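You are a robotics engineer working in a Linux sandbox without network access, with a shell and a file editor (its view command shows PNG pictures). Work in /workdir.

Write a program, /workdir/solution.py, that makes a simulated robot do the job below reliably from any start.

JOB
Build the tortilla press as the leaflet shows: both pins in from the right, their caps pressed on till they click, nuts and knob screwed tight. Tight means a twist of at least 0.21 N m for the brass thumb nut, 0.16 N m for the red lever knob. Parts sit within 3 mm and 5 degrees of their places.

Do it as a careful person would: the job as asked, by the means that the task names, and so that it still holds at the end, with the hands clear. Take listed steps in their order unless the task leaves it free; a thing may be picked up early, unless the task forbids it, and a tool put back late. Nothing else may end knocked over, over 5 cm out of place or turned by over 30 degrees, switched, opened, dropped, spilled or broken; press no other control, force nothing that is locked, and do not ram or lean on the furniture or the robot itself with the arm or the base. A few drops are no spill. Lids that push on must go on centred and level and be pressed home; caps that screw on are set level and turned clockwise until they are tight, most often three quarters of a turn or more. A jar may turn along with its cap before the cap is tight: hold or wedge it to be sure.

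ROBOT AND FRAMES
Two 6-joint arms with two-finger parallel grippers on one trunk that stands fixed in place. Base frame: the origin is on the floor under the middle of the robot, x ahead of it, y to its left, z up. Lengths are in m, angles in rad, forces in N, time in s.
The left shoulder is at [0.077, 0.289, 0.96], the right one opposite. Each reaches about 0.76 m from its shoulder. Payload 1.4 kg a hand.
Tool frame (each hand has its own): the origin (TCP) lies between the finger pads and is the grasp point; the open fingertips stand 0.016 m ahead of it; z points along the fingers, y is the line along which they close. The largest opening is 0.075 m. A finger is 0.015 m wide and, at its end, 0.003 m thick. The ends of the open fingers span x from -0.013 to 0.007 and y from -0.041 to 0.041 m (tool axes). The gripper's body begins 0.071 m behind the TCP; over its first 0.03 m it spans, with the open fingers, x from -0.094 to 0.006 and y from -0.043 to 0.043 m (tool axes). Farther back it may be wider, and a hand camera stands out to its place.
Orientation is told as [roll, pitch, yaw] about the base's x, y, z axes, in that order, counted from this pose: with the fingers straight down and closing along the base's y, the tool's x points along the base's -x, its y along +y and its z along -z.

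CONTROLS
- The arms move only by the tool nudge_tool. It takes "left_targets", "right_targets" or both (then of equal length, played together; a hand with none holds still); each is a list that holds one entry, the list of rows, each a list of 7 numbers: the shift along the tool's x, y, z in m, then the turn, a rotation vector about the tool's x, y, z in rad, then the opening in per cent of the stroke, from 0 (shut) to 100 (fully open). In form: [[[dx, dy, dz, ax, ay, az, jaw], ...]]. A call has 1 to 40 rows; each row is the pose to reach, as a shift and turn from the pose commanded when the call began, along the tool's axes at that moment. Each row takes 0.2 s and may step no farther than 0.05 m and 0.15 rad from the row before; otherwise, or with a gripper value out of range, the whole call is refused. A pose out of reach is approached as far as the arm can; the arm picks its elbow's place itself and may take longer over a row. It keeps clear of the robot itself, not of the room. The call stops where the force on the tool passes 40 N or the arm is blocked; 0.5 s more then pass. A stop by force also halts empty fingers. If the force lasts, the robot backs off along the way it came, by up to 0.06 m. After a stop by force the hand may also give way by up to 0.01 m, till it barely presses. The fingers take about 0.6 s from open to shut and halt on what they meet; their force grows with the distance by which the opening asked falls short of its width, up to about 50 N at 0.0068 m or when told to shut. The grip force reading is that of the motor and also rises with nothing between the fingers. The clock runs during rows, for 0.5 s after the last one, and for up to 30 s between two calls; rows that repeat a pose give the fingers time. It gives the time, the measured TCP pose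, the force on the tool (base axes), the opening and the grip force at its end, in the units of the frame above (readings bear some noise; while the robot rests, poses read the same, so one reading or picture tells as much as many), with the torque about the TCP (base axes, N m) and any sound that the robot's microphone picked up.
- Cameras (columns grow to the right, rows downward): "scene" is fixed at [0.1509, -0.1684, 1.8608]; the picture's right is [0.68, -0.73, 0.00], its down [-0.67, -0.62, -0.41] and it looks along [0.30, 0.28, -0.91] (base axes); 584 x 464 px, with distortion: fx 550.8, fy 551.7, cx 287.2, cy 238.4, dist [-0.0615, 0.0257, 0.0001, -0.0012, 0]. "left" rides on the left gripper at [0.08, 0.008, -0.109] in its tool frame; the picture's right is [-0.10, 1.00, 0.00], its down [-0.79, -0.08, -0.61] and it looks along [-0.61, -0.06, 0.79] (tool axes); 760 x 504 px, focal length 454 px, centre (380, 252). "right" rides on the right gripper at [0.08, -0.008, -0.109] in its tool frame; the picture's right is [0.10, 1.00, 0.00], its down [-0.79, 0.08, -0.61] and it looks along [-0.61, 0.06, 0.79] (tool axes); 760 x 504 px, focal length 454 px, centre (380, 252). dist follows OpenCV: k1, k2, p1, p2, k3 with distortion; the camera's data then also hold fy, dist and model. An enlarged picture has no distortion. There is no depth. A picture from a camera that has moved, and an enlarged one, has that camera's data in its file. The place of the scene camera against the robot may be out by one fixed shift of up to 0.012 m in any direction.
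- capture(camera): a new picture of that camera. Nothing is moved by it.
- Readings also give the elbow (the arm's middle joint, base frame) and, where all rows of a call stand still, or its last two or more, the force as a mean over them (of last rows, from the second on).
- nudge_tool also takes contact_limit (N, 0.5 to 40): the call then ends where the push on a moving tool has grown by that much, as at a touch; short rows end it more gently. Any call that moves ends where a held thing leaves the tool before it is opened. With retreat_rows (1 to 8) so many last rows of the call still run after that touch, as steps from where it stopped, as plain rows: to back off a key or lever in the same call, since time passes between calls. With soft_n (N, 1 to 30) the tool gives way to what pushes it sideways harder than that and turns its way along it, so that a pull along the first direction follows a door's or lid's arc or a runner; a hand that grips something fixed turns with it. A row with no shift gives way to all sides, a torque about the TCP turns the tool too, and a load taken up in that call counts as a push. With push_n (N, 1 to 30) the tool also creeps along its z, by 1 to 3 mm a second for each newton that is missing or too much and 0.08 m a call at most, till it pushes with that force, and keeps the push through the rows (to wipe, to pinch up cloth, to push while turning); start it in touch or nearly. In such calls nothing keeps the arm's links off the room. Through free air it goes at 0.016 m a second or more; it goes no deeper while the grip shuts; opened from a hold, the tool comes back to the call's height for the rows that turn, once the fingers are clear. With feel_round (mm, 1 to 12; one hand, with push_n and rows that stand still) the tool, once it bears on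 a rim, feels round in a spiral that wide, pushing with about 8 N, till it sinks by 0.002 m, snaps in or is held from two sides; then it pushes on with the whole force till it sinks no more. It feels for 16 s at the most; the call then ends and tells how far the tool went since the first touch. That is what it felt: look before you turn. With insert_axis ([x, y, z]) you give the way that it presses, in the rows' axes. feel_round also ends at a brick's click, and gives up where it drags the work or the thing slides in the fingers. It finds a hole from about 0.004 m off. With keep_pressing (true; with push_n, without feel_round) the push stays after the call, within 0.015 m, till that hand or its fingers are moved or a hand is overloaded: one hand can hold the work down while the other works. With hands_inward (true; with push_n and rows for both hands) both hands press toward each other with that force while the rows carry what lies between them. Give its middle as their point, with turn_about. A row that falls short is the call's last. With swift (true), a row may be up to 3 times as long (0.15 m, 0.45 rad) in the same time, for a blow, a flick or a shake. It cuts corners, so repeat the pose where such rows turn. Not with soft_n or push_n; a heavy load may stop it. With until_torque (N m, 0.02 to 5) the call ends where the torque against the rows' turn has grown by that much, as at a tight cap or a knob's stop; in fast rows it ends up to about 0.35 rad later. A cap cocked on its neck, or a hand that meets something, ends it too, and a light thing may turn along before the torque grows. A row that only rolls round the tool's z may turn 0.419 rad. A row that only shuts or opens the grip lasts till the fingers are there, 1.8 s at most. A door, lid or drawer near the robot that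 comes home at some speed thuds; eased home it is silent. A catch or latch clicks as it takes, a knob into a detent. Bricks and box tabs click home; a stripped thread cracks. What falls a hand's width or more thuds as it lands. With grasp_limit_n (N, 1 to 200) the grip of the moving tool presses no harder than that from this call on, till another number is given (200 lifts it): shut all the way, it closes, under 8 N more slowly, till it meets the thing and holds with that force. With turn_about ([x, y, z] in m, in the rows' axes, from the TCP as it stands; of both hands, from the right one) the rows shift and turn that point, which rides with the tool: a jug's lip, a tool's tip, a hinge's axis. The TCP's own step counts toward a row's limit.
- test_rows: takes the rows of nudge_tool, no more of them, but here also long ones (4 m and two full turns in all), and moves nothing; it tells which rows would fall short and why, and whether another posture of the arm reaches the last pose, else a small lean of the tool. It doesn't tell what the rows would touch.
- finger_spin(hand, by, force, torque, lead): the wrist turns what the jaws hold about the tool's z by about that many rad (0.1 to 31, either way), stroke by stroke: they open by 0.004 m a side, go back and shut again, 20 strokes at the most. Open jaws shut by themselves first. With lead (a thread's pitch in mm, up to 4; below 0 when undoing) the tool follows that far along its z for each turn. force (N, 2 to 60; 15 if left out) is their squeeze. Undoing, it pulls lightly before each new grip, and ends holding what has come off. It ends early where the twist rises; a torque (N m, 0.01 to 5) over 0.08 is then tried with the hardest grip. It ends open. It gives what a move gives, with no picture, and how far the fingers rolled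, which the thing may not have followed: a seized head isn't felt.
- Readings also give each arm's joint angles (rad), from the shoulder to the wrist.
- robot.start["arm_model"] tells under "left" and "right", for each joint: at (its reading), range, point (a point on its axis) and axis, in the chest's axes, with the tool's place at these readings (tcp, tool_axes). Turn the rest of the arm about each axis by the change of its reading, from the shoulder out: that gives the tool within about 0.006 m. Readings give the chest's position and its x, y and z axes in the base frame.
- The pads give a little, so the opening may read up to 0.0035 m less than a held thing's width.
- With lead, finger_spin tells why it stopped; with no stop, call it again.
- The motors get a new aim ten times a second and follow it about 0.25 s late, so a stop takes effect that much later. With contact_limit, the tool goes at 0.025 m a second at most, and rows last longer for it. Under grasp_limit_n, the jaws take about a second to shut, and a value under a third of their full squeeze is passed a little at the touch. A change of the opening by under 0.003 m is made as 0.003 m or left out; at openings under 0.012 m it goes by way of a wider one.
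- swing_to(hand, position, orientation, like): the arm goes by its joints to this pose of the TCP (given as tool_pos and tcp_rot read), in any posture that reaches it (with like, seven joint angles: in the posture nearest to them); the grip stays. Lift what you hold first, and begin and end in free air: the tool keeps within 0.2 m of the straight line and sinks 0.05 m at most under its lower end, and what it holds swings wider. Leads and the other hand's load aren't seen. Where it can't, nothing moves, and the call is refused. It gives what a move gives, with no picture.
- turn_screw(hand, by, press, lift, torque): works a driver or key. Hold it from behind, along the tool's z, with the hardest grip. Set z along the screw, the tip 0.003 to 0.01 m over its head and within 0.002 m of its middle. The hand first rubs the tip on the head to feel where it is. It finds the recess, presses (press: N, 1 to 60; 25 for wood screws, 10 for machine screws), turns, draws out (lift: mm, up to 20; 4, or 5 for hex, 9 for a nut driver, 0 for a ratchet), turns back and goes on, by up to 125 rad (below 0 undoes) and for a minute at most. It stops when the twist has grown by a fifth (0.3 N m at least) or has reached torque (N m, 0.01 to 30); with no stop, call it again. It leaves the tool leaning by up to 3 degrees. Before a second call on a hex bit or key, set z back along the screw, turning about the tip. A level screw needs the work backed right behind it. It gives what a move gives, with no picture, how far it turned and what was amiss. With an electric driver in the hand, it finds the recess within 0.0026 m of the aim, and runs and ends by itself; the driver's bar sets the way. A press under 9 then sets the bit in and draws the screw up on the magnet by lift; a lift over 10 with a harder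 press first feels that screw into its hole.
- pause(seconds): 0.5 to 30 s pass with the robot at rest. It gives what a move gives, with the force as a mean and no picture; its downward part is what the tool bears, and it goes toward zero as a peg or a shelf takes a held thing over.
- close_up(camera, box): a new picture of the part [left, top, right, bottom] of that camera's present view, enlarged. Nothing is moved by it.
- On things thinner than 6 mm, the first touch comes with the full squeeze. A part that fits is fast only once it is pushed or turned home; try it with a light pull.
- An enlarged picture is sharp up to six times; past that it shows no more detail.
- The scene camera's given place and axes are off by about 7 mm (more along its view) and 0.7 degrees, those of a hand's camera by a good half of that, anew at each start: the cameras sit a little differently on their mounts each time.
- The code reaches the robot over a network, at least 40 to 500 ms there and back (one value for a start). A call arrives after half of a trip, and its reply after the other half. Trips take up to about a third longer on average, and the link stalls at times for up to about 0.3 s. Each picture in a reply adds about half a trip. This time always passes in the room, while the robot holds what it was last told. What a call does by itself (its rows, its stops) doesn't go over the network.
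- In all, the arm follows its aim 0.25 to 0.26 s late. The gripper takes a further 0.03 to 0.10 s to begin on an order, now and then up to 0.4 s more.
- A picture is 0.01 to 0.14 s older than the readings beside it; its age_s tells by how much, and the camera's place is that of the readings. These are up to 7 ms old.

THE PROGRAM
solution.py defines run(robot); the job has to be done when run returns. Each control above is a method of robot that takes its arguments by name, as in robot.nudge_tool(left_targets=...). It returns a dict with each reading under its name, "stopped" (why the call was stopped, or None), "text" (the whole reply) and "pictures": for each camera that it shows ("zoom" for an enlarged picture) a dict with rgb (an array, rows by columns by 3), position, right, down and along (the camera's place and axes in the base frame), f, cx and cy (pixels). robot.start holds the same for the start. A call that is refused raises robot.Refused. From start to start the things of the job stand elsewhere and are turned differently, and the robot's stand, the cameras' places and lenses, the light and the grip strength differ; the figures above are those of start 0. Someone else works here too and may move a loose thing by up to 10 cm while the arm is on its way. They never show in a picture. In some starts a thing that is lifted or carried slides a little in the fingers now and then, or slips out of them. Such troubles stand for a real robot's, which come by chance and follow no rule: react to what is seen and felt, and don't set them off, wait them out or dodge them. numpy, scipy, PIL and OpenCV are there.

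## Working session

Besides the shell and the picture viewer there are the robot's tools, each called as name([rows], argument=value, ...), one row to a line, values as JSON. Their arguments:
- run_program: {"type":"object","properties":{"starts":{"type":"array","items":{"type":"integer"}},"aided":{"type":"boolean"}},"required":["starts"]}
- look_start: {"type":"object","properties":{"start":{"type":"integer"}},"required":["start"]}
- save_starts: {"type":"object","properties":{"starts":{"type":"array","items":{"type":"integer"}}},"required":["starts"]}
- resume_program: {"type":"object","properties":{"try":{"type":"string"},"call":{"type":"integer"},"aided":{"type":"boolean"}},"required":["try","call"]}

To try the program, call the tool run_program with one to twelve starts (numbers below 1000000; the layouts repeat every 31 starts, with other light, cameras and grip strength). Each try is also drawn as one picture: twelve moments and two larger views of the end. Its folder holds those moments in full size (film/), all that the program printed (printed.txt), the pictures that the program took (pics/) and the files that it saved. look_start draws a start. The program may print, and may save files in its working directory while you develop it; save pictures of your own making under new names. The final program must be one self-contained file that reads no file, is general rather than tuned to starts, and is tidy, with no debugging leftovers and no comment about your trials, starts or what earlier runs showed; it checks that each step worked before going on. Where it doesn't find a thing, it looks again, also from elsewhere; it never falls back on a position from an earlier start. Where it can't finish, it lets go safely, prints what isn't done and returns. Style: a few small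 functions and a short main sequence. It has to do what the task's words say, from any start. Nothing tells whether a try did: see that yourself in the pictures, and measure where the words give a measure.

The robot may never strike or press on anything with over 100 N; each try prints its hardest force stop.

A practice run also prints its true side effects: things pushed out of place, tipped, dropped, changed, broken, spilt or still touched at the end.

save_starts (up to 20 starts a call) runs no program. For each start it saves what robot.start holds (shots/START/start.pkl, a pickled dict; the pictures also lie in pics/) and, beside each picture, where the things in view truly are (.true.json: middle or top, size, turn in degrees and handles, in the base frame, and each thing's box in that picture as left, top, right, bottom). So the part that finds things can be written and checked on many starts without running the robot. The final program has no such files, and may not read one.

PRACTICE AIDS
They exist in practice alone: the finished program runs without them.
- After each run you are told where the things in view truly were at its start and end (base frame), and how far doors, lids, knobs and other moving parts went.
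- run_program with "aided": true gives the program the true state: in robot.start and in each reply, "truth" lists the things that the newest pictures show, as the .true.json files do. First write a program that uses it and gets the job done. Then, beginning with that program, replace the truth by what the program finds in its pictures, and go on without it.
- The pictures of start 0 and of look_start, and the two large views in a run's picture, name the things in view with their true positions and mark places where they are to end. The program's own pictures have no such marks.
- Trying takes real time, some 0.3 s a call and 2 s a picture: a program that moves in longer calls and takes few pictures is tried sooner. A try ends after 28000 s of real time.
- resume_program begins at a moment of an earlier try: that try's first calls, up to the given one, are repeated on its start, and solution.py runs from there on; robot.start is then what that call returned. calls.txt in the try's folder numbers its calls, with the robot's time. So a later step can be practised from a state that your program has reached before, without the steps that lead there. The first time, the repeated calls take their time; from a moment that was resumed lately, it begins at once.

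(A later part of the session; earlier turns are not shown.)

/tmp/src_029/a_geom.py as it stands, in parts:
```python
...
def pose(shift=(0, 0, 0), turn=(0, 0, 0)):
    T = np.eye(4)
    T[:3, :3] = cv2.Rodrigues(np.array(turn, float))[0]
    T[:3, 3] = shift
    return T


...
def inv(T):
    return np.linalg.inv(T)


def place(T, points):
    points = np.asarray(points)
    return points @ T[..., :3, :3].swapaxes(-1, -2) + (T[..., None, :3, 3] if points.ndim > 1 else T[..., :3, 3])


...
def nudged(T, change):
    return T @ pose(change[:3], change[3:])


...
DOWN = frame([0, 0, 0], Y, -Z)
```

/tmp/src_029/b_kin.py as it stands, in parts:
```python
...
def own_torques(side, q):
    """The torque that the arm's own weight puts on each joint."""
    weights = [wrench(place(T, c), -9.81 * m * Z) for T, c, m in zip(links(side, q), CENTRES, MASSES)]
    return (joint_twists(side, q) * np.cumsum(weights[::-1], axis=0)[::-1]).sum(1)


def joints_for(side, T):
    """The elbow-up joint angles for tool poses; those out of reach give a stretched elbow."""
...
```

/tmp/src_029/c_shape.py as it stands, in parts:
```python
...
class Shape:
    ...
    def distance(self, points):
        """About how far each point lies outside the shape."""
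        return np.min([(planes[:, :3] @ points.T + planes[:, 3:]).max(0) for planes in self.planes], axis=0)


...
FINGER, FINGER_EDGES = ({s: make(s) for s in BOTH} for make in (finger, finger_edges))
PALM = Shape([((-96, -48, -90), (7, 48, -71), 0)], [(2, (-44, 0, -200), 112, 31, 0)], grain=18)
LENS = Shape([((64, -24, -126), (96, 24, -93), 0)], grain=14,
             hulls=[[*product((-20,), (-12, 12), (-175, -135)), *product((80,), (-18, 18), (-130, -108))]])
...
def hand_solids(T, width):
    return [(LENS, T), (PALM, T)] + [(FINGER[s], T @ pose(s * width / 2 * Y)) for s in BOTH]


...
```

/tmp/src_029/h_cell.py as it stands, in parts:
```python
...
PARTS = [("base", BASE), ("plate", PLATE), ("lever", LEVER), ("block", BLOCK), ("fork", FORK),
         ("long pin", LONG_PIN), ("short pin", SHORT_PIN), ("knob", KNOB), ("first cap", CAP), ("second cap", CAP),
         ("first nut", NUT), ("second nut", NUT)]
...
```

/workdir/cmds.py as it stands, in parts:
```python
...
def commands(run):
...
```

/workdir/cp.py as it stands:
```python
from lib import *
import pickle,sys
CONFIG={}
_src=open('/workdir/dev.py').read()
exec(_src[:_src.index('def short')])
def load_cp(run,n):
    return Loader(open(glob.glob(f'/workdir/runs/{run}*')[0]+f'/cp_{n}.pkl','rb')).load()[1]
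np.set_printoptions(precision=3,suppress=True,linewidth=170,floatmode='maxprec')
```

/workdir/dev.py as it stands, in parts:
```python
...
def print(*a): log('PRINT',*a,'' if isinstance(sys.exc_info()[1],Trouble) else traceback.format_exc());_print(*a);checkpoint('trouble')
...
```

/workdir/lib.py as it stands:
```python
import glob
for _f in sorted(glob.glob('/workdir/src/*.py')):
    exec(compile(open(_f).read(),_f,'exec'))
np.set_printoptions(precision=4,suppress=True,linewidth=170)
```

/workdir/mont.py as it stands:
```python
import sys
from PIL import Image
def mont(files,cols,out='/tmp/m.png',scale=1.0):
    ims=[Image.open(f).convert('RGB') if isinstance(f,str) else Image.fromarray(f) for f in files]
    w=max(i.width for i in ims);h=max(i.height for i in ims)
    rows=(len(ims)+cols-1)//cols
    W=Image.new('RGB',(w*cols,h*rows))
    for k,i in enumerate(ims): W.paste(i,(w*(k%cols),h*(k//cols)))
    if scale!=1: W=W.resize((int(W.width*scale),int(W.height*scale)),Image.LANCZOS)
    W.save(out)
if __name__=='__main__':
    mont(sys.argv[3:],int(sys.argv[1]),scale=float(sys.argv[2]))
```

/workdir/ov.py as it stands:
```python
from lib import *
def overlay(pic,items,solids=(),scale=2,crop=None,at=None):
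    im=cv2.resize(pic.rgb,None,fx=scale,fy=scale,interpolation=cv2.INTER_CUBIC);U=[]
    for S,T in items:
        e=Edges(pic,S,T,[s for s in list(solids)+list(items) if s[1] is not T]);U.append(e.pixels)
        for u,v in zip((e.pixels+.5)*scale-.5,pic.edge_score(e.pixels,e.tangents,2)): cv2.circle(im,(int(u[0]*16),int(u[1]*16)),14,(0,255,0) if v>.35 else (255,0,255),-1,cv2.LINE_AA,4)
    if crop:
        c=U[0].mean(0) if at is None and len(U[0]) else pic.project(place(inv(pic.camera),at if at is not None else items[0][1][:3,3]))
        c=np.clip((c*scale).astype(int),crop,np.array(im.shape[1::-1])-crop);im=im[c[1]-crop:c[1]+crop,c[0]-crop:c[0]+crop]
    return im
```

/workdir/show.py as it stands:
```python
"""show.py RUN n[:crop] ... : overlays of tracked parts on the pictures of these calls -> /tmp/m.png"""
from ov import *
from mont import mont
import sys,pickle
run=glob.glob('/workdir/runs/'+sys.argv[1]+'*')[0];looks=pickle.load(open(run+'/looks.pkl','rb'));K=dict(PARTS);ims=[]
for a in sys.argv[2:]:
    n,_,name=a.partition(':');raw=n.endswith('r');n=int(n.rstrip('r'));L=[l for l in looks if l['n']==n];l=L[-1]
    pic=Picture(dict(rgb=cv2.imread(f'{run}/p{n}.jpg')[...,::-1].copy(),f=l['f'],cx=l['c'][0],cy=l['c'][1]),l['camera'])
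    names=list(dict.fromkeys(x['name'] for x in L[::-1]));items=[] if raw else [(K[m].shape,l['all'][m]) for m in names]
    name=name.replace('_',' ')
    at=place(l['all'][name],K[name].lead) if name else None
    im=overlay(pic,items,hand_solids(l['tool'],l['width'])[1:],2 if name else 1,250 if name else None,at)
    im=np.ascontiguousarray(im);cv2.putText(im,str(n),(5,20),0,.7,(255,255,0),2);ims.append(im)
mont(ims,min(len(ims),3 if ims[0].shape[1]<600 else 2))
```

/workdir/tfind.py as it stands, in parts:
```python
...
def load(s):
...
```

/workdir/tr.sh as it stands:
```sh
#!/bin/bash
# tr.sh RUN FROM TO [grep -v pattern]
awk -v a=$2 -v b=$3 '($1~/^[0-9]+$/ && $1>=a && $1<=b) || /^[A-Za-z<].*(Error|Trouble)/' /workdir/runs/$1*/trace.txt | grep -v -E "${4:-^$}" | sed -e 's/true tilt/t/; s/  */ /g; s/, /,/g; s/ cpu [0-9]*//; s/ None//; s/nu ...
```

```bash
cd /workdir && W=170 ./tr.sh 029_start32 1908 1945 'see . (plate|long|first|block|fork|second|short)|NOT . (plate|long|first|block|second|short)|park|recheck|watch|> stroke|< stroke [-0]|align|locate|settled' | head -70
```

```text
1908 3754.4 . l 6 w32.5 g53.9 F[-1.0,0.3,2.67] T[-0.03,-0.11,0.03] 
1909 3756.2 . l 6 w32.5 g53.7 F[-1.33,0.65,2.54] T[0.0,-0.07,0.05] 
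1910 3757.9 . l 6 w32.5 g54.1 F[-1.96,0.67,3.37] T[-0.08,-0.22,0.02] 
1911 3757.9 see l base n41 sh0.80 m0.68 [-1.2 0.6 0.5] [ 0.1 0.2 -0.0] err[ 0.9 4.0 -2.8] t 0 yaw 85.0
1911 3757.9 see l lever n95 sh0.79 m0.67 [-0.0 -0.6 0.1] [ 0.0 -0.0 0.0] err[ 3.8 4.2 -2.5] t 0 yaw 85.0
1911 3757.9 see l knob n57 sh0.73 m0.69 [0.6 0.1 1.6] [ 0.0 0.1 -0.0] err[ 3.2 2.7 -0.3] t 0 yaw 4.0
1912 3760.1 . l 6 w32.5 g53.9 F[-1.1,0.72,0.26] T[0.0,-0.04,0.02] 
1913 3767.9 . l 36 w42.6 g0.1 F[-0.5,1.5,1.0] T[0.01,-0.02,-0.03] 
1914 3769.3 . l 4 w32.5 g53.2 F[-0.3,0.33,0.14] T[0.03,0.11,0.02] 
1915 3771.0 . l 6 w32.5 g54.1 F[0.21,-0.58,3.72] T[-0.07,-0.11,0.05] 
1916 3772.8 . l 6 w32.5 g53.9 F[-0.57,-0.24,4.36] T[-0.02,-0.06,0.06] 
1917 3774.6 . l 6 w32.5 g53.9 F[0.58,-0.71,2.95] T[-0.03,-0.04,0.01] 
1918 3776.4 . l 6 w32.5 g53.6 F[0.79,-0.41,1.39] T[-0.02,0.04,0.14] 
1919 3776.4 see l base n428 sh0.67 m0.57 [-1.0 1.9 0.5] [ 0.2 0.1 -0.1] err[ 0.9 3.9 -2.8] t 0 yaw 85.0
1919 3776.4 see l lever n93 sh0.58 m0.46 [ 0.0 0.3 -0.1] [-0.0 0.0 -0.1] err[ 3.8 3.2 -2.5] t 0 yaw 84.0
1919 3776.4 see l knob n55 sh0.70 m0.53 [ 1.5 0.6 -0.2] [-0.1 0.2 0.0] err[ 3.0 2.6 -1.0] t 0 yaw -67.0
1920 3778.2 . l 4 w32.5 g54.3 F[1.0,-0.74,2.18] T[0.03,-0.03,0.2] 
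1921 3779.6 . l 4 w32.5 g54.0 F[0.2,-0.19,3.35] T[0.0,0.0,0.18] 
1922 3781.0 . l 4 w32.5 g54.5 F[-0.3,0.38,2.37] T[-0.03,-0.05,0.26] 
1923 3782.4 . l 4 w32.5 g54.3 F[-0.39,0.28,2.18] T[-0.02,-0.01,0.32] 
1924 3783.8 . l 4 w32.5 g54.2 F[-0.42,-0.01,3.95] T[0.0,-0.03,0.26] 
1925 3783.8 see l base n329 sh0.65 m0.64 [-0.6 1.1 0.2] [0.2 0.1 0.0] err[ 0.9 3.9 -2.8] t 0 yaw 85.0
1925 3783.8 see l lever n191 sh0.62 m0.50 [-0.0 0.2 0.0] [-0.0 0.0 -0.0] err[ 3.7 3.1 -2.5] t 0 yaw 84.0
1925 3783.8 see l knob n57 sh0.65 m0.60 [ 1.8 0.1 -0.2] [-0.0 0.4 0.0] err[ 3.3 1.9 -1.4] t 0 yaw -83.0
1926 3785.6 . l 4 w32.5 g54.5 F[-0.84,0.11,4.8] T[0.06,-0.1,0.49] 
1926 3785.6 < tighten 0.19 offset [ 0.0 0.0 -0.1] turn [0.0 0.0 0.0]
1926 3785.6 > tighten left seat of knob 0.19 0.1
1927 3789.4 . l 16 w42.6 g0.1 F[-1.2,1.6,0.8] T[0.01,-0.02,-0.03] 
1928 3790.7 . l 4 w32.5 g54.6 F[-0.06,0.18,2.62] T[-0.02,-0.03,-0.02] 
1929 3792.1 . l 4 w32.5 g54.2 F[-0.88,0.53,3.03] T[-0.06,-0.12,0.43] 
1930 3792.1 NOT l base n112 sh0.45 m0.31 [-1.3 -6.5 -0.2] [-0.5 0.1 0.9] err[ 0.8 3.9 -2.8] t 0 yaw 85.0
1930 3792.1 see l lever n212 sh0.45 m0.51 [ 0.7 -0.6 1.0] [ 0.1 -0.1 0.1] err[ 2.7 1.2 -2.3] t 0 yaw 83.0
1930 3792.1 see l knob n59 sh0.52 m0.57 [0.4 0.9 2.9] [-0.0 0.4 0.0] err[ 1.7 -1.9 1.2] t 0 yaw -86.0
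1931 3793.8 . l 4 w32.5 g53.9 F[2.4,1.48,-1.5] T[0.02,0.22,0.85] 
1931 3793.8 < stroke TROUBLE the fingers have lost the knob
1931 3793.8 < tighten TROUBLE the fingers have lost the knob
1931 3793.8 < screw_on TROUBLE the fingers have lost the knob
1931 3793.8 PRINT knob: the fingers have lost the knob 
1931 3793.8 == checkpoint trouble
1931 3793.8 > free_hands seat of knob
1931 3793.8 > let_go left lever
1932 3794.8 . l 2 w32.5 g53.9 F[2.3,-0.2,1.4] T[-0.08,0.2,0.03] 
1933 3796.2 . l 4 w49.6 g0.1 F[-0.07,0.13,-0.05] T[0.02,-0.03,0.01] 
1934 3797.7 . l 5 w49.6 g0.1 F[0.2,0.6,-0.3] T[-0.02,0.02,-0.01] 
1934 3797.7 < free_hands offset [0.3 0.5 2.4] turn [-0.1 0.3 0.0]
1934 3797.7 > inspect base
1935 3801.3 . l 12 w49.6 g0.0 F[0.07,-0.15,-0.21] T[0.0,0.0,0.0] 
1936 3801.3 see l base n479 sh0.73 m0.53 [-0.9 -1.1 0.6] [-0.0 0.1 0.2] err[ 0.8 3.8 -2.7] t 0 yaw 85.0
1937 3807.2 . l 22 w49.6 g0.0 F[-1.1,-0.41,-0.02] T[-0.02,-0.02,0.01] 
1938 3807.2 see l base n506 sh0.75 m0.60 [-1.1 -0.5 -0.8] [-0.1 0.1 0.0] err[ 0.9 3.9 -2.7] t 0 yaw 85.0
1938 3807.2 < inspect True
1938 3807.2 > inspect knob
1939 3813.9 . l 27 w49.6 g0.0 F[-0.82,-0.05,0.99] T[-0.02,0.0,0.01] 
1940 3813.9 see l base n304 sh0.59 m0.36 [-1.5 -1.1 -0.6] [-0.2 0.1 0.0] err[ 0.9 4.1 -2.8] t 0 yaw 85.0
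1940 3813.9 NOT l knob n94 sh0.30 m0.02 [-0.2 -0.2 1.0] [ 0.1 0.0 -0.0] err[ 0.7 -6.7 1.2] t 0 yaw -87.0
1941 3821.8 . l 31 w49.6 g0.0 F[0.11,0.67,0.02] T[-0.03,-0.03,-0.02] 
1942 3821.8 see l base n419 sh0.78 m0.60 [-1.3 0.6 0.2] [0.2 0.1 0.1] err[ 1.0 4.1 -2.8] t 0 yaw 85.0
1942 3821.8 NOT l knob n104 sh0.42 m0.05 [0.2 0.2 0.3] [ 0.0 -0.1 0.0] err[ 0.7 -6.7 1.2] t 0 yaw -87.0
1943 3829.0 . l 30 w49.6 g0.0 F[-0.17,0.18,-0.09] T[0.02,0.01,0.04] 
1944 3829.0 see l knob n87 sh0.51 m0.53 [ 5.3 -0.9 -3.5] [ 0.1 -0.6 0.0] err[ 1.2 -6.0 0.1] t 0 yaw -87.0
1945 3836.2 . l 30 w49.6 g0.0 F[-0.45,1.08,-0.38] T[-0.03,0.04,0.01] 
```

```bash
cd /workdir && cat > t1.py <<'E'
from cp import *
run=glob.glob('runs/029_start32')[0]
looks=pickle.load(open(run+'/looks.pkl','rb'));K=dict(PARTS)
for n in (1213,1220):
    l=[x for x in looks if x['n']==n][-1]
    T=l['tool'];print(n,'tool z',T[:3,2],'x',T[:3,0],'tcp',T[:3,3],'nut',l['all']['second nut'][:3,3])
    for w in (.026,.043):
      for nm,(s,P) in zip(('lens','palm','f-','f+'),hand_solids(T,w)):
        pts=place(P,s.skin)
        for name in ('fork','plate','block','base'):
            d=K[name].shape.distance(place(inv(l['all'][name]),pts))
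            pts2=place(l['all'][name],K[name].shape.skin);d2=s.distance(place(inv(P),pts2))
            if min(d.min(),d2.min())<.012: print(w,nm,name,round(d.min()*1e3,1),place(inv(T),pts[d.argmin()])*1e3,'rev',round(d2.min()*1e3,1),place(inv(T),pts2[d2.argmin()])*1e3)
print(len(FINGER[1].skin),len(PALM.skin),len(LENS.skin))
E
OMP_NUM_THREADS=1 python t1.py; python show.py 029_start32 1213 1220
```

```text
1213 tool z [ 0.558 -0.208 -0.804] x [-0.755  0.274 -0.595] tcp [0.542 0.138 0.816] nut [0.558 0.133 0.78 ]
0.026 f- base 10.4 [ -5.5 -13.   15. ] rev 10.0 [-5.681 -3.023 23.595]
0.026 f+ base 9.0 [-5.5 13.  15. ] rev 9.7 [-6.893  3.278 24.542]
0.043 f- fork 10.0 [-46.579 -28.421 -31.737] rev 11.3 [-46.733 -36.552 -20.396]
0.043 f- plate 10.5 [  6.5 -21.5  15. ] rev 12.0 [ 18.517 -33.746  20.822]
1220 tool z [ 0.489 -0.332 -0.806] x [-0.679  0.435 -0.591] tcp [0.556 0.135 0.803] nut [0.558 0.133 0.78 ]
0.026 f- fork 7.5 [  6.5 -13.   15. ] rev 6.2 [10.673 -9.897 21.243]
0.026 f- base 9.1 [ -5.6 -13.   -2.1] rev 9.6 [-3.495 -3.377  5.035]
0.026 f+ fork 7.5 [ 6.5 13.  15. ] rev 5.4 [11.736  7.682 20.41 ]
0.026 f+ base 9.2 [ 6.5 13.  15. ] rev 9.4 [ 5.006  3.594 10.953]
0.043 f- fork 6.1 [-46.579 -28.421 -31.737] rev 5.8 [-50.106 -35.057 -34.635]
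0.043 f- plate 11.4 [  6.5   -23.838  -2.812] rev 10.6 [ 17.077 -33.621   5.351]
0.043 f+ fork 7.4 [ 6.5 21.5 15. ] rev 5.9 [12.377 19.456 19.906]
232 186 119
```

View /tmp/m.png

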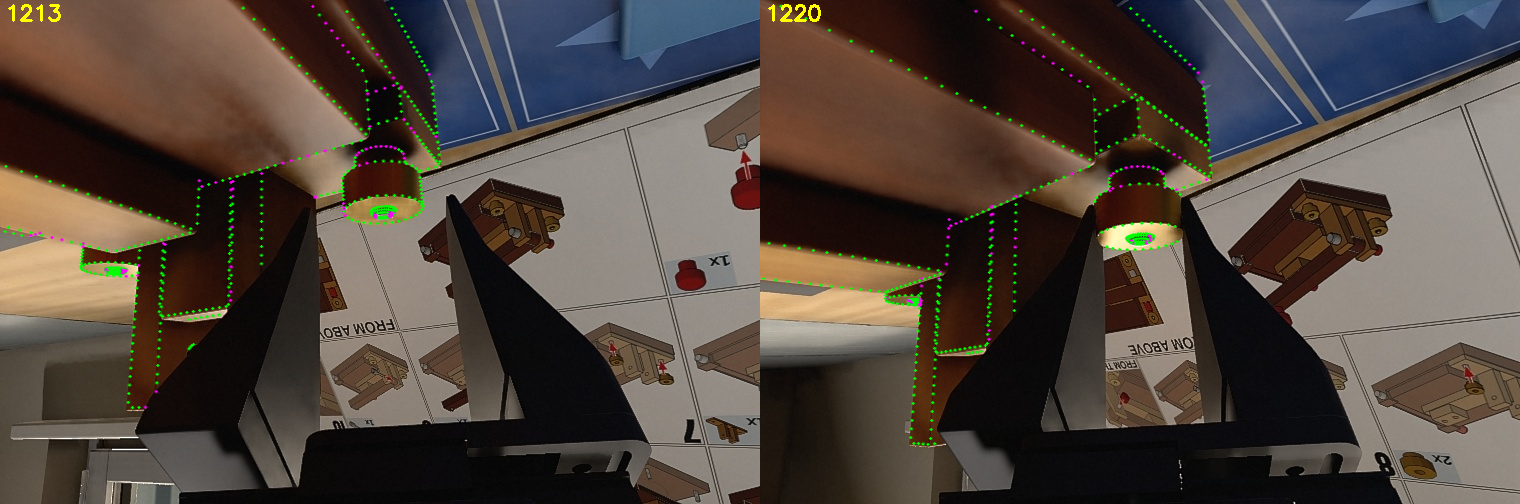

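```bash
cd /workdir && X='park|recheck|watch|> stroke|< stroke [-0]|align|locate'; echo == 33; W=170 ./tr.sh 029_start33 32 44 "$X|see . base" | tail -18; echo == 43; W=170 ./tr.sh 029_start43 845 859 "$X|see . (base|plate|long|first|block|second)" | tail -18; echo == 45;  W=170 ./tr.sh 029_start45 840 850 "$X|see . (base|plate|long|first|block|second)" | tail -12; echo == 37; W=170 ./tr.sh 029_start37 446 457 "$X|see . (plate|long|first cap|block)" | tail -14
```

```text
== 33
 36 134.4 < carry
 36 134.4 > peck left seat of plate
 37 134.4 see l plate n278 sh0.71 m0.62 [-0.3 -0.1 -0.1] [-0.1 0.1 -0.1] err[-9.7 5.4 0.3] t 0 yaw -91.0
 38 143.7 . r 29 w75.0 g0.0 F[1.05,-0.38,0.3] T[0.02,0.01,-0.04] 
 39 143.7 see r plate n367 sh0.73 m0.55 [-1.2 -0.2 -0.4] [-0.0 -0.2 0.1] err[-10.2 5.5 0.9] t 0 yaw -91.0
 40 145.7 . l 2 w39.7 g53.2 F[0.0,0.5,-3.4] T[-0.01,0.06,-0.01] 
 41 147.0 . l 2 w39.7 g53.0 F[-2.0,0.7,-5.0] T[-0.01,0.05,-0.01] 
 42 148.3 . l 2 w39.7 g52.8 F[-2.0,-0.1,-5.1] T[0.01,0.03,-0.01] 
 43 149.6 . l 2 w39.7 g52.1 F[1.9,-1.6,-4.4] T[-0.01,0.0,-0.04] 
 43 149.6 < peck TROUBLE the left hand is held up by something
 43 149.6 < place_part TROUBLE the left hand is held up by something
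 43 149.6 PRINT plate: the left hand is held up by something 
 43 149.6 == checkpoint trouble
 43 149.6 > free_hands seat of plate
 43 149.6 > set_aside left
 44 156.4 . r 29 w75.0 g0.1 F[0.59,-0.68,0.68] T[-0.02,-0.02,0.05] 
 44 156.4 > put_down station(left)
 44 156.4 > carry station(left)
== 43
 852 2062.3 . l 2 w29.4 g58.3 F[-0.4,0.1,0.5] T[-0.03,0.15,0.0] 
 853 2064.0 . l 4 w45.4 g0.1 F[-0.96,0.65,-0.06] T[-0.01,0.01,0.02] 
 854 2065.8 . l 5 w45.4 g0.1 F[0.2,0.5,-1.0] T[-0.01,0.0,-0.01] 
 854 2065.8 < place_part offset [-1.4 0.1 -0.3] turn [-0.4 -0.3 -0.3]
 854 2065.8 > verify seat of lever
 854 2065.8 > inspect lever
 855 2072.6 . r 29 w43.4 g0.1 F[0.14,0.21,-0.25] T[0.01,-0.02,0.0] 
 856 2078.8 . l 24 w45.4 g0.1 F[-0.44,0.53,-0.4] T[0.0,-0.02,-0.01] 
 857 2078.8 see l lever n392 sh0.71 m0.65 [ 7.2 0.3 -5.0] [ 1.5 -2.3 0.6] err[-0.3 -5.4 -1.6] t 0 yaw -90.0
 858 2085.5 . l 22 w45.4 g0.0 F[-0.22,1.06,0.06] T[-0.04,0.01,0.03] 
 859 2085.5 see l lever n360 sh0.77 m0.54 [2.2 0.4 5.4] [ 0.6 2.9 -0.4] err[ 1.5 -5.8 -2.2] t 0 yaw -90.0
 859 2085.5 < inspect True
 859 2085.5 < verify TROUBLE the lever is not home
 859 2085.5 PRINT lever: the lever is not home 
 859 2085.5 == checkpoint trouble
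 859 2085.5 > free_hands seat of lever
 859 2085.5 < free_hands offset [5.2 0.7 0.2] turn [ 1.3 -0.3 -0.1]
 859 2085.5 > inspect base
== 45
 846 1768.0 . r 30 w43.2 g0.1 F[0.58,-0.61,0.83] T[0.02,0.01,-0.03] 
 847 1773.1 . l 20 w45.6 g0.1 F[0.83,-0.61,0.12] T[0.01,-0.04,0.0] 
 848 1773.1 see l lever n391 sh0.73 m0.62 [-0.5 0.7 -4.0] [-0.0 -0.9 -0.2] err[-4.4 1.1 -2.4] t 0 yaw -88.0
 849 1779.6 . l 25 w45.6 g0.0 F[0.17,0.1,0.25] T[-0.02,-0.01,-0.02] 
 850 1779.6 see l lever n332 sh0.78 m0.62 [ 0.1 -1.3 3.6] [-0.5 1.3 0.4] err[-4.5 1.3 -1.4] t 0 yaw -88.0
 850 1779.6 < inspect True
 850 1779.6 < verify TROUBLE the lever is not home
 850 1779.6 PRINT lever: the lever is not home 
 850 1779.6 == checkpoint trouble
 850 1779.6 > free_hands seat of lever
 850 1779.6 < free_hands offset [-2.3 0.5 0.2] turn [-0.5 -0.3 0.0]
 850 1779.6 > inspect base
== 37
 455 967.8 . l 33 w43.7 g0.1 F[-0.3,0.5,0.44] T[0.0,0.01,-0.01] 
 456 967.8 see l base n142 sh0.73 m0.63 [ 0.2 -1.8 -0.5] [ 0.2 0.1 -0.3] err[ 8.1 -3.2 -0.8] t 0 yaw -91.0
 456 967.8 NOT l first nut n109 sh0.40 m0.05 [ 0.2 -0.7 0.1] [ 0.1 0.3 -0.0] err[10.0 46.7 -0.0] t 0 yaw -116.0
 457 967.8 see l base n158 sh0.73 m0.62 [-0.1 0.1 -0.1] [ 0.1 -0.0 0.1] err[ 8.1 -3.2 -0.8] t 0 yaw -91.0
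 457 967.8 NOT l first nut n110 sh0.50 m0.14 [ 0.6 -9.0 6.0] [-3.0 0.1 -0.0] err[10.0 46.7 -0.0] t 0 yaw -116.0
 457 967.8 < take_hold TROUBLE the first nut is not where it was
 457 967.8 < pick_up TROUBLE the first nut is not where it was
 457 967.8 < fetch TROUBLE the first nut is not where it was
 457 967.8 < place_part TROUBLE the first nut is not where it was
 457 967.8 < screw_on TROUBLE the first nut is not where it was
 457 967.8 PRINT first nut: the first nut is not where it was 
 457 967.8 == checkpoint trouble
 457 967.8 > free_hands seat of first nut
 457 967.8 > let_go left base
```

```bash
cd /workdir && X='park|watch|> stroke|< stroke [-0]|align|locate|settled'; echo == 38; W=170 ./tr.sh 029_start38 980 990 "$X|see . (plate|long|first|block|second|fork)" | tail -14; echo; W=170 ./tr.sh 029_start38 1350 1361 "$X|see . (plate|long|first|block|second|fork|short|lever)" | tail -14; echo == 39; W=170 ./tr.sh 029_start39 48 58 "$X|see . base" | tail -16;  W=170 ./tr.sh 029_start39 424 431 "$X|see . (base|plate|long|first|block)" | tail -12
```

```text
== 38
 987 2356.9 > take_hold left lever
 988 2362.3 . l 18 w43.9 g0.0 F[-0.43,-0.33,0.62] T[0.02,-0.02,-0.04] 
 989 2362.3 see l base n78 sh0.66 m0.42 [-4.2 -2.6 0.5] [-0.2 0.2 -0.5] err[-0.6 13.0 -0.9] t 0 yaw -90.0
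 989 2362.3 NOT l lever n261 sh0.37 m0.10 [0.9 0.0 0.4] [ 0.1 -0.4 -0.1] err[27.9 73.1 0.0] t 0 yaw -92.0
 990 2362.3 see l base n56 sh0.70 m0.44 [-0.6 0.3 -0.3] [ 0.1 -0.0 -0.1] err[-0.6 13.0 -0.9] t 0 yaw -90.0
 990 2362.3 NOT l lever n255 sh0.46 m0.21 [-1.7 4.2 0.2] [ 1.5 4.3 -6.9] err[27.9 73.1 0.0] t 0 yaw -92.0
 990 2362.3 < take_hold TROUBLE the lever is not where it was
 990 2362.3 < pick_up TROUBLE the lever is not where it was
 990 2362.3 < fetch TROUBLE the lever is not where it was
 990 2362.3 < place_part TROUBLE the lever is not where it was
 990 2362.3 PRINT lever: the lever is not where it was 
 990 2362.3 == checkpoint trouble
 990 2362.3 > free_hands seat of lever
 990 2362.3 > let_go left fork

1359 3253.7 . r 2 w49.6 g0.0 F[0.5,-0.7,-1.4] T[-0.02,0.04,-0.02] 
1360 3253.7 see r base n99 sh0.70 m0.58 [-0.8 0.5 -0.2] [0.1 0.2 0.0] err[-3.8 7.1 -1.4] t 0 yaw -90.0
1360 3253.7 NOT r knob n72 sh0.76 m0.64 [ 0.0 -0.6 -0.1] [-0.1 0.1 -0.0] err[6.3 3.6 1.4] t 95 yaw 129.0
1361 3253.7 see r base n96 sh0.71 m0.61 [0.1 0.2 0.1] [ 0.1 0.1 -0.0] err[-3.8 7.2 -1.4] t 0 yaw -90.0
1361 3253.7 NOT r knob n74 sh0.76 m0.63 [-0.1 -0.7 -0.2] [-0.3 0.8 0.0] err[6.3 3.6 1.4] t 95 yaw 129.0
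1361 3253.7 < take_hold TROUBLE the knob is not where it was
1361 3253.7 < pick_up TROUBLE the knob is not where it was
1361 3253.7 < fetch TROUBLE the knob is not where it was
1361 3253.7 < place_part TROUBLE the knob is not where it was
1361 3253.7 < screw_on TROUBLE the knob is not where it was
1361 3253.7 PRINT knob: the knob is not where it was 
1361 3253.7 == checkpoint trouble
1361 3253.7 > free_hands seat of knob
1361 3253.7 > let_go right lever
== 39
 50 167.6 see l plate n361 sh0.73 m0.73 [-0.5 0.0 -1.0] [-0.1 0.2 -0.1] err[-2.8 -1.5 0.0] t 0 yaw 5.0
 51 169.7 . l 3 w55.6 g0.0 F[0.5,-0.3,0.4] T[-0.01,-0.04,-0.03] 
 52 169.7 see l plate n372 sh0.75 m0.70 [-0.4 -0.5 -0.7] [-0.1 0.0 -0.2] err[-2.7 -1.6 -0.1] t 0 yaw 5.0
 53 171.5 . l 2 w55.6 g0.0 F[-1.0,0.0,0.4] T[-0.01,-0.02,-0.01] 
 54 173.1 . l 4 w39.9 g55.5 F[0.67,0.62,1.41] T[-0.06,0.1,-0.07] 
 55 174.8 . l 4 w39.9 g55.1 F[-0.2,-0.6,-5.8] T[0.01,-0.03,0.0] 
 56 176.4 . l 4 w0.0 g12.9 F[-0.8,-0.5,-0.1] T[0.01,0.0,0.02] STOP stopped in row 4 (left hand): the held thing left the tool; the commanded pose is now the measured one 
 56 176.4 < pick_up TROUBLE the left arm was stopped
 56 176.4 < fetch TROUBLE the left arm was stopped
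 56 176.4 < place_part TROUBLE the left arm was stopped
 56 176.4 PRINT plate: the left arm was stopped 
 56 176.4 == checkpoint trouble
 56 176.4 > free_hands seat of plate
 56 176.4 > inspect base
 57 178.0 . swing l w0.0 g42.4 F[-0.4,0.3,0.2] T[-0.01,0.01,-0.01] 
 58 181.2 . l 12 w0.0 g42.3 F[1.42,0.28,0.46] T[0.04,0.01,0.03] 
 428 1055.2 > carry station(left)
 429 1055.2 see l fork n131 sh0.80 m0.69 [0.4 0.0 0.6] [-0.1 -0.1 0.1] err[-3.9 -1.2 1.2] t 0 yaw -115.0
 430 1061.4 . l 29 w0.0 g40.5 F[1.2,0.3,1.0] T[-0.01,0.06,0.01] STOP stopped in row 23 (left hand): the held thing left the tool; the commanded pose is now the measured o
 430 1061.4 < carry TROUBLE the left arm was stopped
 430 1061.4 < put_down TROUBLE the left arm was stopped
 430 1061.4 < fetch TROUBLE the left arm was stopped
 430 1061.4 < place_part TROUBLE the left arm was stopped
 430 1061.4 PRINT fork: the left arm was stopped 
 430 1061.4 == checkpoint trouble
 430 1061.4 > free_hands seat of fork
 430 1061.4 > inspect base
 431 1063.0 . swing l w0.0 g40.7 F[0.4,-0.4,-0.4] T[-0.01,0.03,-0.02] 
```

```bash
cd /workdir && cat cmds.py | head -40; cat > t2.py <<'E'
from cp import *
def cmds(run,a,b,side):
    calls=pickle.load(open(glob.glob(f'runs/{run}*')[0]+'/calls.pkl','rb'));C=None
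    for n,name,k,r in calls:
        if side+'_tool_pos' not in r: continue
        M=pose(r[side+'_tool_pos'],Rotation.from_euler('xyz',r[side+'_tcp_rot']).as_rotvec())@DOWN
        if name=='swing_to' and k['hand']==side: C=pose(k['position'],Rotation.from_euler('xyz',k['orientation']).as_rotvec())@DOWN
        if C is not None and side+'_targets' in k:
            C=nudged(C,np.array(k[side+'_targets'][0][-1][:6]))
            if a<=n<=b: print(n,'cmd',joints_for(side,C)*1e3,'got-cmd',(joints_for(side,M)-joints_for(side,C))*1e3,'pos',M[:3,3]*1e3,r[side+'_contact_force'])
        if r.get('stopped'): C=M
np.set_printoptions(precision=1,suppress=True,linewidth=200)
if __name__=='__main__': cmds(sys.argv[1],int(sys.argv[2]),int(sys.argv[3]),sys.argv[4])
E
OMP_NUM_THREADS=1 python t2.py 029_start33 36 43 left
```

```text
from lib import *
import pickle,sys
def commands(run):
    calls=pickle.load(open(glob.glob(f'/workdir/runs/{run}*')[0]+'/calls.pkl','rb'));C={};out=[]
    for n,name,k,r in calls:
        if name=='swing_to': C[k['hand']]=pose(k['position'],Rotation.from_euler('xyz',k['orientation']).as_rotvec())@DOWN;side=k['hand']
        elif name=='nudge_tool':
            side='left' if 'left_targets' in k else 'right';C[side]=nudged(C[side],np.array(k[side+'_targets'][0][-1][:6]))
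        else: continue
        T=pose(r[side+'_tool_pos'],Rotation.from_euler('xyz',r[side+'_tcp_rot']).as_rotvec())@DOWN
        if r['stopped']: C[side]=T
        out.append((n,side,joints_for(side,C[side]),joints_for(side,T),r,k))
    return out
if __name__=='__main__':
    np.set_printoptions(precision=1,suppress=True,linewidth=170,floatmode='fixed',formatter={'float':lambda x:f'{x:6.1f}'})
    a,b=int(sys.argv[2]),int(sys.argv[3]);last={}
    for n,side,c,q,r,k in commands(sys.argv[1]):
        if side in last and a<=n<=b: print(n,side[0],'dcmd',(c-last[side][0])*1e3,'dq',(q-last[side][1])*1e3,'lag',(c-q)*1e3)
        last[side]=c,q
36 cmd [ -565.5   776.4  -197.  -1403.6   366.4   357. ] got-cmd [ -1.5  -0.8   9.5  38.4 -12.4   5.2] pos [570.4  26.  865.8] [-1.1, -0.1, -4.6]
40 cmd [ -565.7   802.5  -186.4 -1448.4   369.5   355.9] got-cmd [  0.1  -2.7  11.2  47.1 -14.6   5.5] pos [571.8  26.3 852.7] [0.0, 0.5, -3.4]
41 cmd [ -565.3   810.   -196.6 -1445.7   369.2   355.6] got-cmd [ -0.8  -1.   13.7  44.9 -15.2   5.5] pos [572.6  25.3 850.3] [-2.0, 0.7, -5.0]
42 cmd [ -564.1   810.7  -203.2 -1440.1   368.4   354.6] got-cmd [ -1.1   3.2   6.7  37.5 -14.9   5.4] pos [576.   23.7 852.8] [-2.0, -0.1, -5.1]
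43 cmd [ -563.6   802.4  -182.8 -1452.4   368.1   354.3] got-cmd [ -0.5   8.8  10.2  44.3 -15.3   4.8] pos [571.5  27.2 846.2] [1.9, -1.6, -4.4]
```

```bash
cd /workdir && cat > t3.py <<'E'
from cmds import *
np.set_printoptions(precision=1,suppress=True,linewidth=170,floatmode='fixed',formatter={'float':lambda x:f'{x:5.1f}'})
ALL=[]
for s in (31,32,33,37,38,39,40,43,45,46):
  for side in ('left','right'):
    last=None;rows=[]
    try: cs=commands(f'029_start{s}')
    except KeyError: continue
    for n,sd,c,q,r,k in cs:
        if sd!=side: continue
        if last is not None and r[side+'_gripper_force']<5 and side+'_targets' in k and n<1500:
            rows.append(np.r_[q-last,c-q,own_torques(side,q),len(k[side+'_targets'][0])])
        last=q
    R=np.array(rows);ALL.append(R)
    out=[]
    for j in range(6):
        m=abs(R[:,j])>.003;y=R[m,6+j]*1e3;sg=np.sign(R[m,j])
        A=np.c_[np.ones(m.sum()),sg];p=np.linalg.lstsq(A,y,rcond=None)[0];out.append((*p,np.median(abs(y-A@p))*1.48))
    print(s,side[0],len(R),'bias',np.array(out)[:,0],'f',np.array(out)[:,1],'sd',np.array(out)[:,2])
R=np.concatenate(ALL)
for j in range(6):
    t=abs(R[:,12+j]);edges=np.quantile(t,[0,.2,.4,.6,.8,1])
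    for name,sel in (('small',(abs(R[:,j])>.002)&(abs(R[:,j])<.02)),('mid',(abs(R[:,j])>.02)&(R[:,18]<6)),('big',(abs(R[:,j])>.02)&(R[:,18]>=6))):
        res=[]
        for a,b in zip(edges,edges[1:]):
            m=sel&(t>=a)&(t<=b);y=R[m,6+j]*1e3;sg=np.sign(R[m,j])
            res.append((np.median(y[sg>0])-np.median(y[sg<0]))/2 if (sg>0).sum()>2 and (sg<0).sum()>2 else np.nan)
        print(j+1,name,sel.sum(),'torque',edges,'f',np.array(res))
E
OMP_NUM_THREADS=1 python t3.py
```

```text
31 l 289 bias [ -0.7   1.2   0.1  -2.4   1.2   1.7] f [  0.2   2.4   0.4   3.3   5.0   4.2] sd [  1.7   4.0   5.4   4.7   3.7   3.6]
31 r 192 bias [ -1.1  -1.2   0.2   0.7   0.4  -0.4] f [  1.0   2.2   0.7   2.5   5.5   5.3] sd [  2.1   3.0   3.9   4.1   2.7   3.6]
32 l 298 bias [ -0.1   3.7  -4.4   1.0  -0.8   1.6] f [  0.3   1.3   1.0   2.6   3.7   4.0] sd [  2.5   5.3   7.7   5.8   4.0   4.0]
32 r 147 bias [ -0.1  -0.6  -2.2   2.3  -0.7  -0.2] f [  0.9   2.3   0.5   1.7   5.2   4.5] sd [  2.1   4.8   7.7   6.6   3.1   3.5]
33 l 185 bias [ -2.1   3.2  -0.2  -1.8   1.0   2.6] f [  1.4   3.0   1.3   1.8   3.8   5.3] sd [  2.5   5.8   5.6   6.5   4.4   3.9]
33 r 282 bias [ -0.1  -0.4   2.5  -5.2   2.3  -3.8] f [  0.6   1.1  -1.9  -2.0   0.4   1.5] sd [  1.7   4.9   9.2   9.8   5.7   5.5]
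37 l 193 bias [ -0.1   1.0   1.7  -2.7   1.3  -0.3] f [  0.4   2.1   0.2   2.0   2.7   4.0] sd [  1.5   3.2   6.4   6.5   3.7   3.4]
37 r 161 bias [ -0.3   3.2  -3.9   2.0   0.2   1.0] f [  0.2   3.3   2.6   5.2   3.8   5.3] sd [  1.8   3.7   6.6   6.0   2.5   3.5]
38 l 228 bias [  1.5   3.9  -6.3   2.0  -1.1  -1.4] f [  0.1   2.0   1.3   2.0   4.3   5.4] sd [  2.2   3.4   6.9   6.1   3.2   3.3]
38 r 294 bias [ -0.6   3.1  -5.3   5.4   0.2   2.2] f [  0.4   2.5   0.7   2.4   4.3   4.9] sd [  1.7   4.1   6.7   6.1   4.0   4.2]
39 l 107 bias [ -0.3   1.0  -2.0   1.0   0.4  -0.2] f [  0.5   2.4   1.2   3.2   4.9   3.6] sd [  1.6   3.9   4.9   4.4   2.1   3.3]
39 r 85 bias [ -0.1   0.1  -0.1  -0.1   0.3  -0.3] f [  0.9   1.5   0.3   2.1   4.9   3.3] sd [  1.6   3.3   3.4   3.7   2.8   2.5]
40 l 211 bias [ 11.5  -0.9  -6.6  -1.3  -6.3   3.0] f [-12.0   5.0  -2.5   0.8  11.4   8.1] sd [  6.4   5.7   9.8   5.9  11.3   5.3]
40 r 171 bias [  0.5   0.3   0.4  -1.8  -0.4  -0.0] f [  0.8   2.7   0.0   2.2   3.5   5.3] sd [  1.2   3.0   4.7   5.7   2.9   2.8]
43 l 179 bias [  0.3   0.5   1.4  -2.4   1.4   0.1] f [  0.8   2.5   1.4   2.7   3.5   5.4] sd [  1.7   2.9   5.4   5.6   4.1   3.7]
43 r 158 bias [  0.9  -0.3   1.1  -1.1  -1.3  -1.7] f [  0.5   1.8   1.0   3.4   3.1   3.8] sd [  2.1   2.6   4.7   4.8   5.4   2.8]
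45 l 205 bias [  0.2   0.9  -2.4   3.1   1.0  -0.2] f [  0.8   1.5   0.1   1.1   2.8   3.5] sd [  2.1   5.1   5.8   5.7   3.7   3.0]
45 r 133 bias [ -0.2   0.8  -1.2   1.3   1.1  -0.7] f [  0.8   1.0   0.3   3.6   4.6   5.8] sd [  2.4   3.0   4.5   6.0   2.8   4.0]
46 l 234 bias [ -0.1  -1.3   1.2   0.9  -0.6  -0.5] f [  0.9   1.8   0.5   1.8   5.0   4.1] sd [  1.8   3.8   4.8   5.2   3.2   2.9]
46 r 181 bias [  2.7  -3.4   2.6  -1.0  -1.8  -5.1] f [  1.1   1.8  -0.6   0.9   3.2   3.4] sd [  3.1   6.3   8.5   9.3   5.1   5.7]
1 small 524 torque [  0.0   0.0   0.0   0.0   0.0   0.0] f [  0.5   0.5   0.5   0.5   0.5]
1 mid 308 torque [  0.0   0.0   0.0   0.0   0.0   0.0] f [  0.8   0.8   0.8   0.8   0.8]
1 big 2357 torque [  0.0   0.0   0.0   0.0   0.0   0.0] f [  0.6   0.6   0.6   0.6   0.6]
2 small 445 torque [  1.5   6.4   8.4  10.1  11.3  13.2] f [  1.8   1.5   1.3   2.0   2.4]
2 mid 733 torque [  1.5   6.4   8.4  10.1  11.3  13.2] f [  0.7   2.1   3.2   2.0   3.2]
2 big 2308 torque [  1.5   6.4   8.4  10.1  11.3  13.2] f [  1.5   1.0   0.9   1.5   1.8]
3 small 694 torque [  1.5   4.5   4.9   5.2   5.4   6.2] f [  1.0  -0.6  -0.1   0.7   0.6]
3 mid 653 torque [  1.5   4.5   4.9   5.2   5.4   6.2] f [  2.0  -4.6   0.7   0.2   2.0]
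3 big 2316 torque [  1.5   4.5   4.9   5.2   5.4   6.2] f [  0.1   0.5   1.0   0.7   1.5]
4 small 624 torque [  0.0   0.1   0.3   0.6   0.8   1.4] f [  1.4   2.7  -0.2   1.6   3.1]
4 mid 711 torque [  0.0   0.1   0.3   0.6   0.8   1.4] f [ -4.2   3.0   4.6   5.1   5.8]
4 big 2321 torque [  0.0   0.1   0.3   0.6   0.8   1.4] f [  1.8   1.8   2.3   2.7   3.6]
5 small 646 torque [  0.0   0.0   0.1   0.3   0.4   0.5] f [  1.7   2.1   2.9   3.3  -0.1]
5 mid 95 torque [  0.0   0.0   0.1   0.3   0.4   0.5] f [  nan   3.2   4.8   5.4   3.3]
5 big 2347 torque [  0.0   0.0   0.1   0.3   0.4   0.5] f [  4.0   3.8   4.4   4.8   6.2]
6 small 436 torque [  0.0   0.0   0.0   0.0   0.0   0.0] f [  3.0   3.1   4.1   3.6   3.6]
6 mid 417 torque [  0.0   0.0   0.0   0.0   0.0   0.0] f [  1.9   1.9   5.5   4.6   2.4]
6 big 2398 torque [  0.0   0.0   0.0   0.0   0.0   0.0] f [  4.6   4.6   4.6   4.7   5.1]
```

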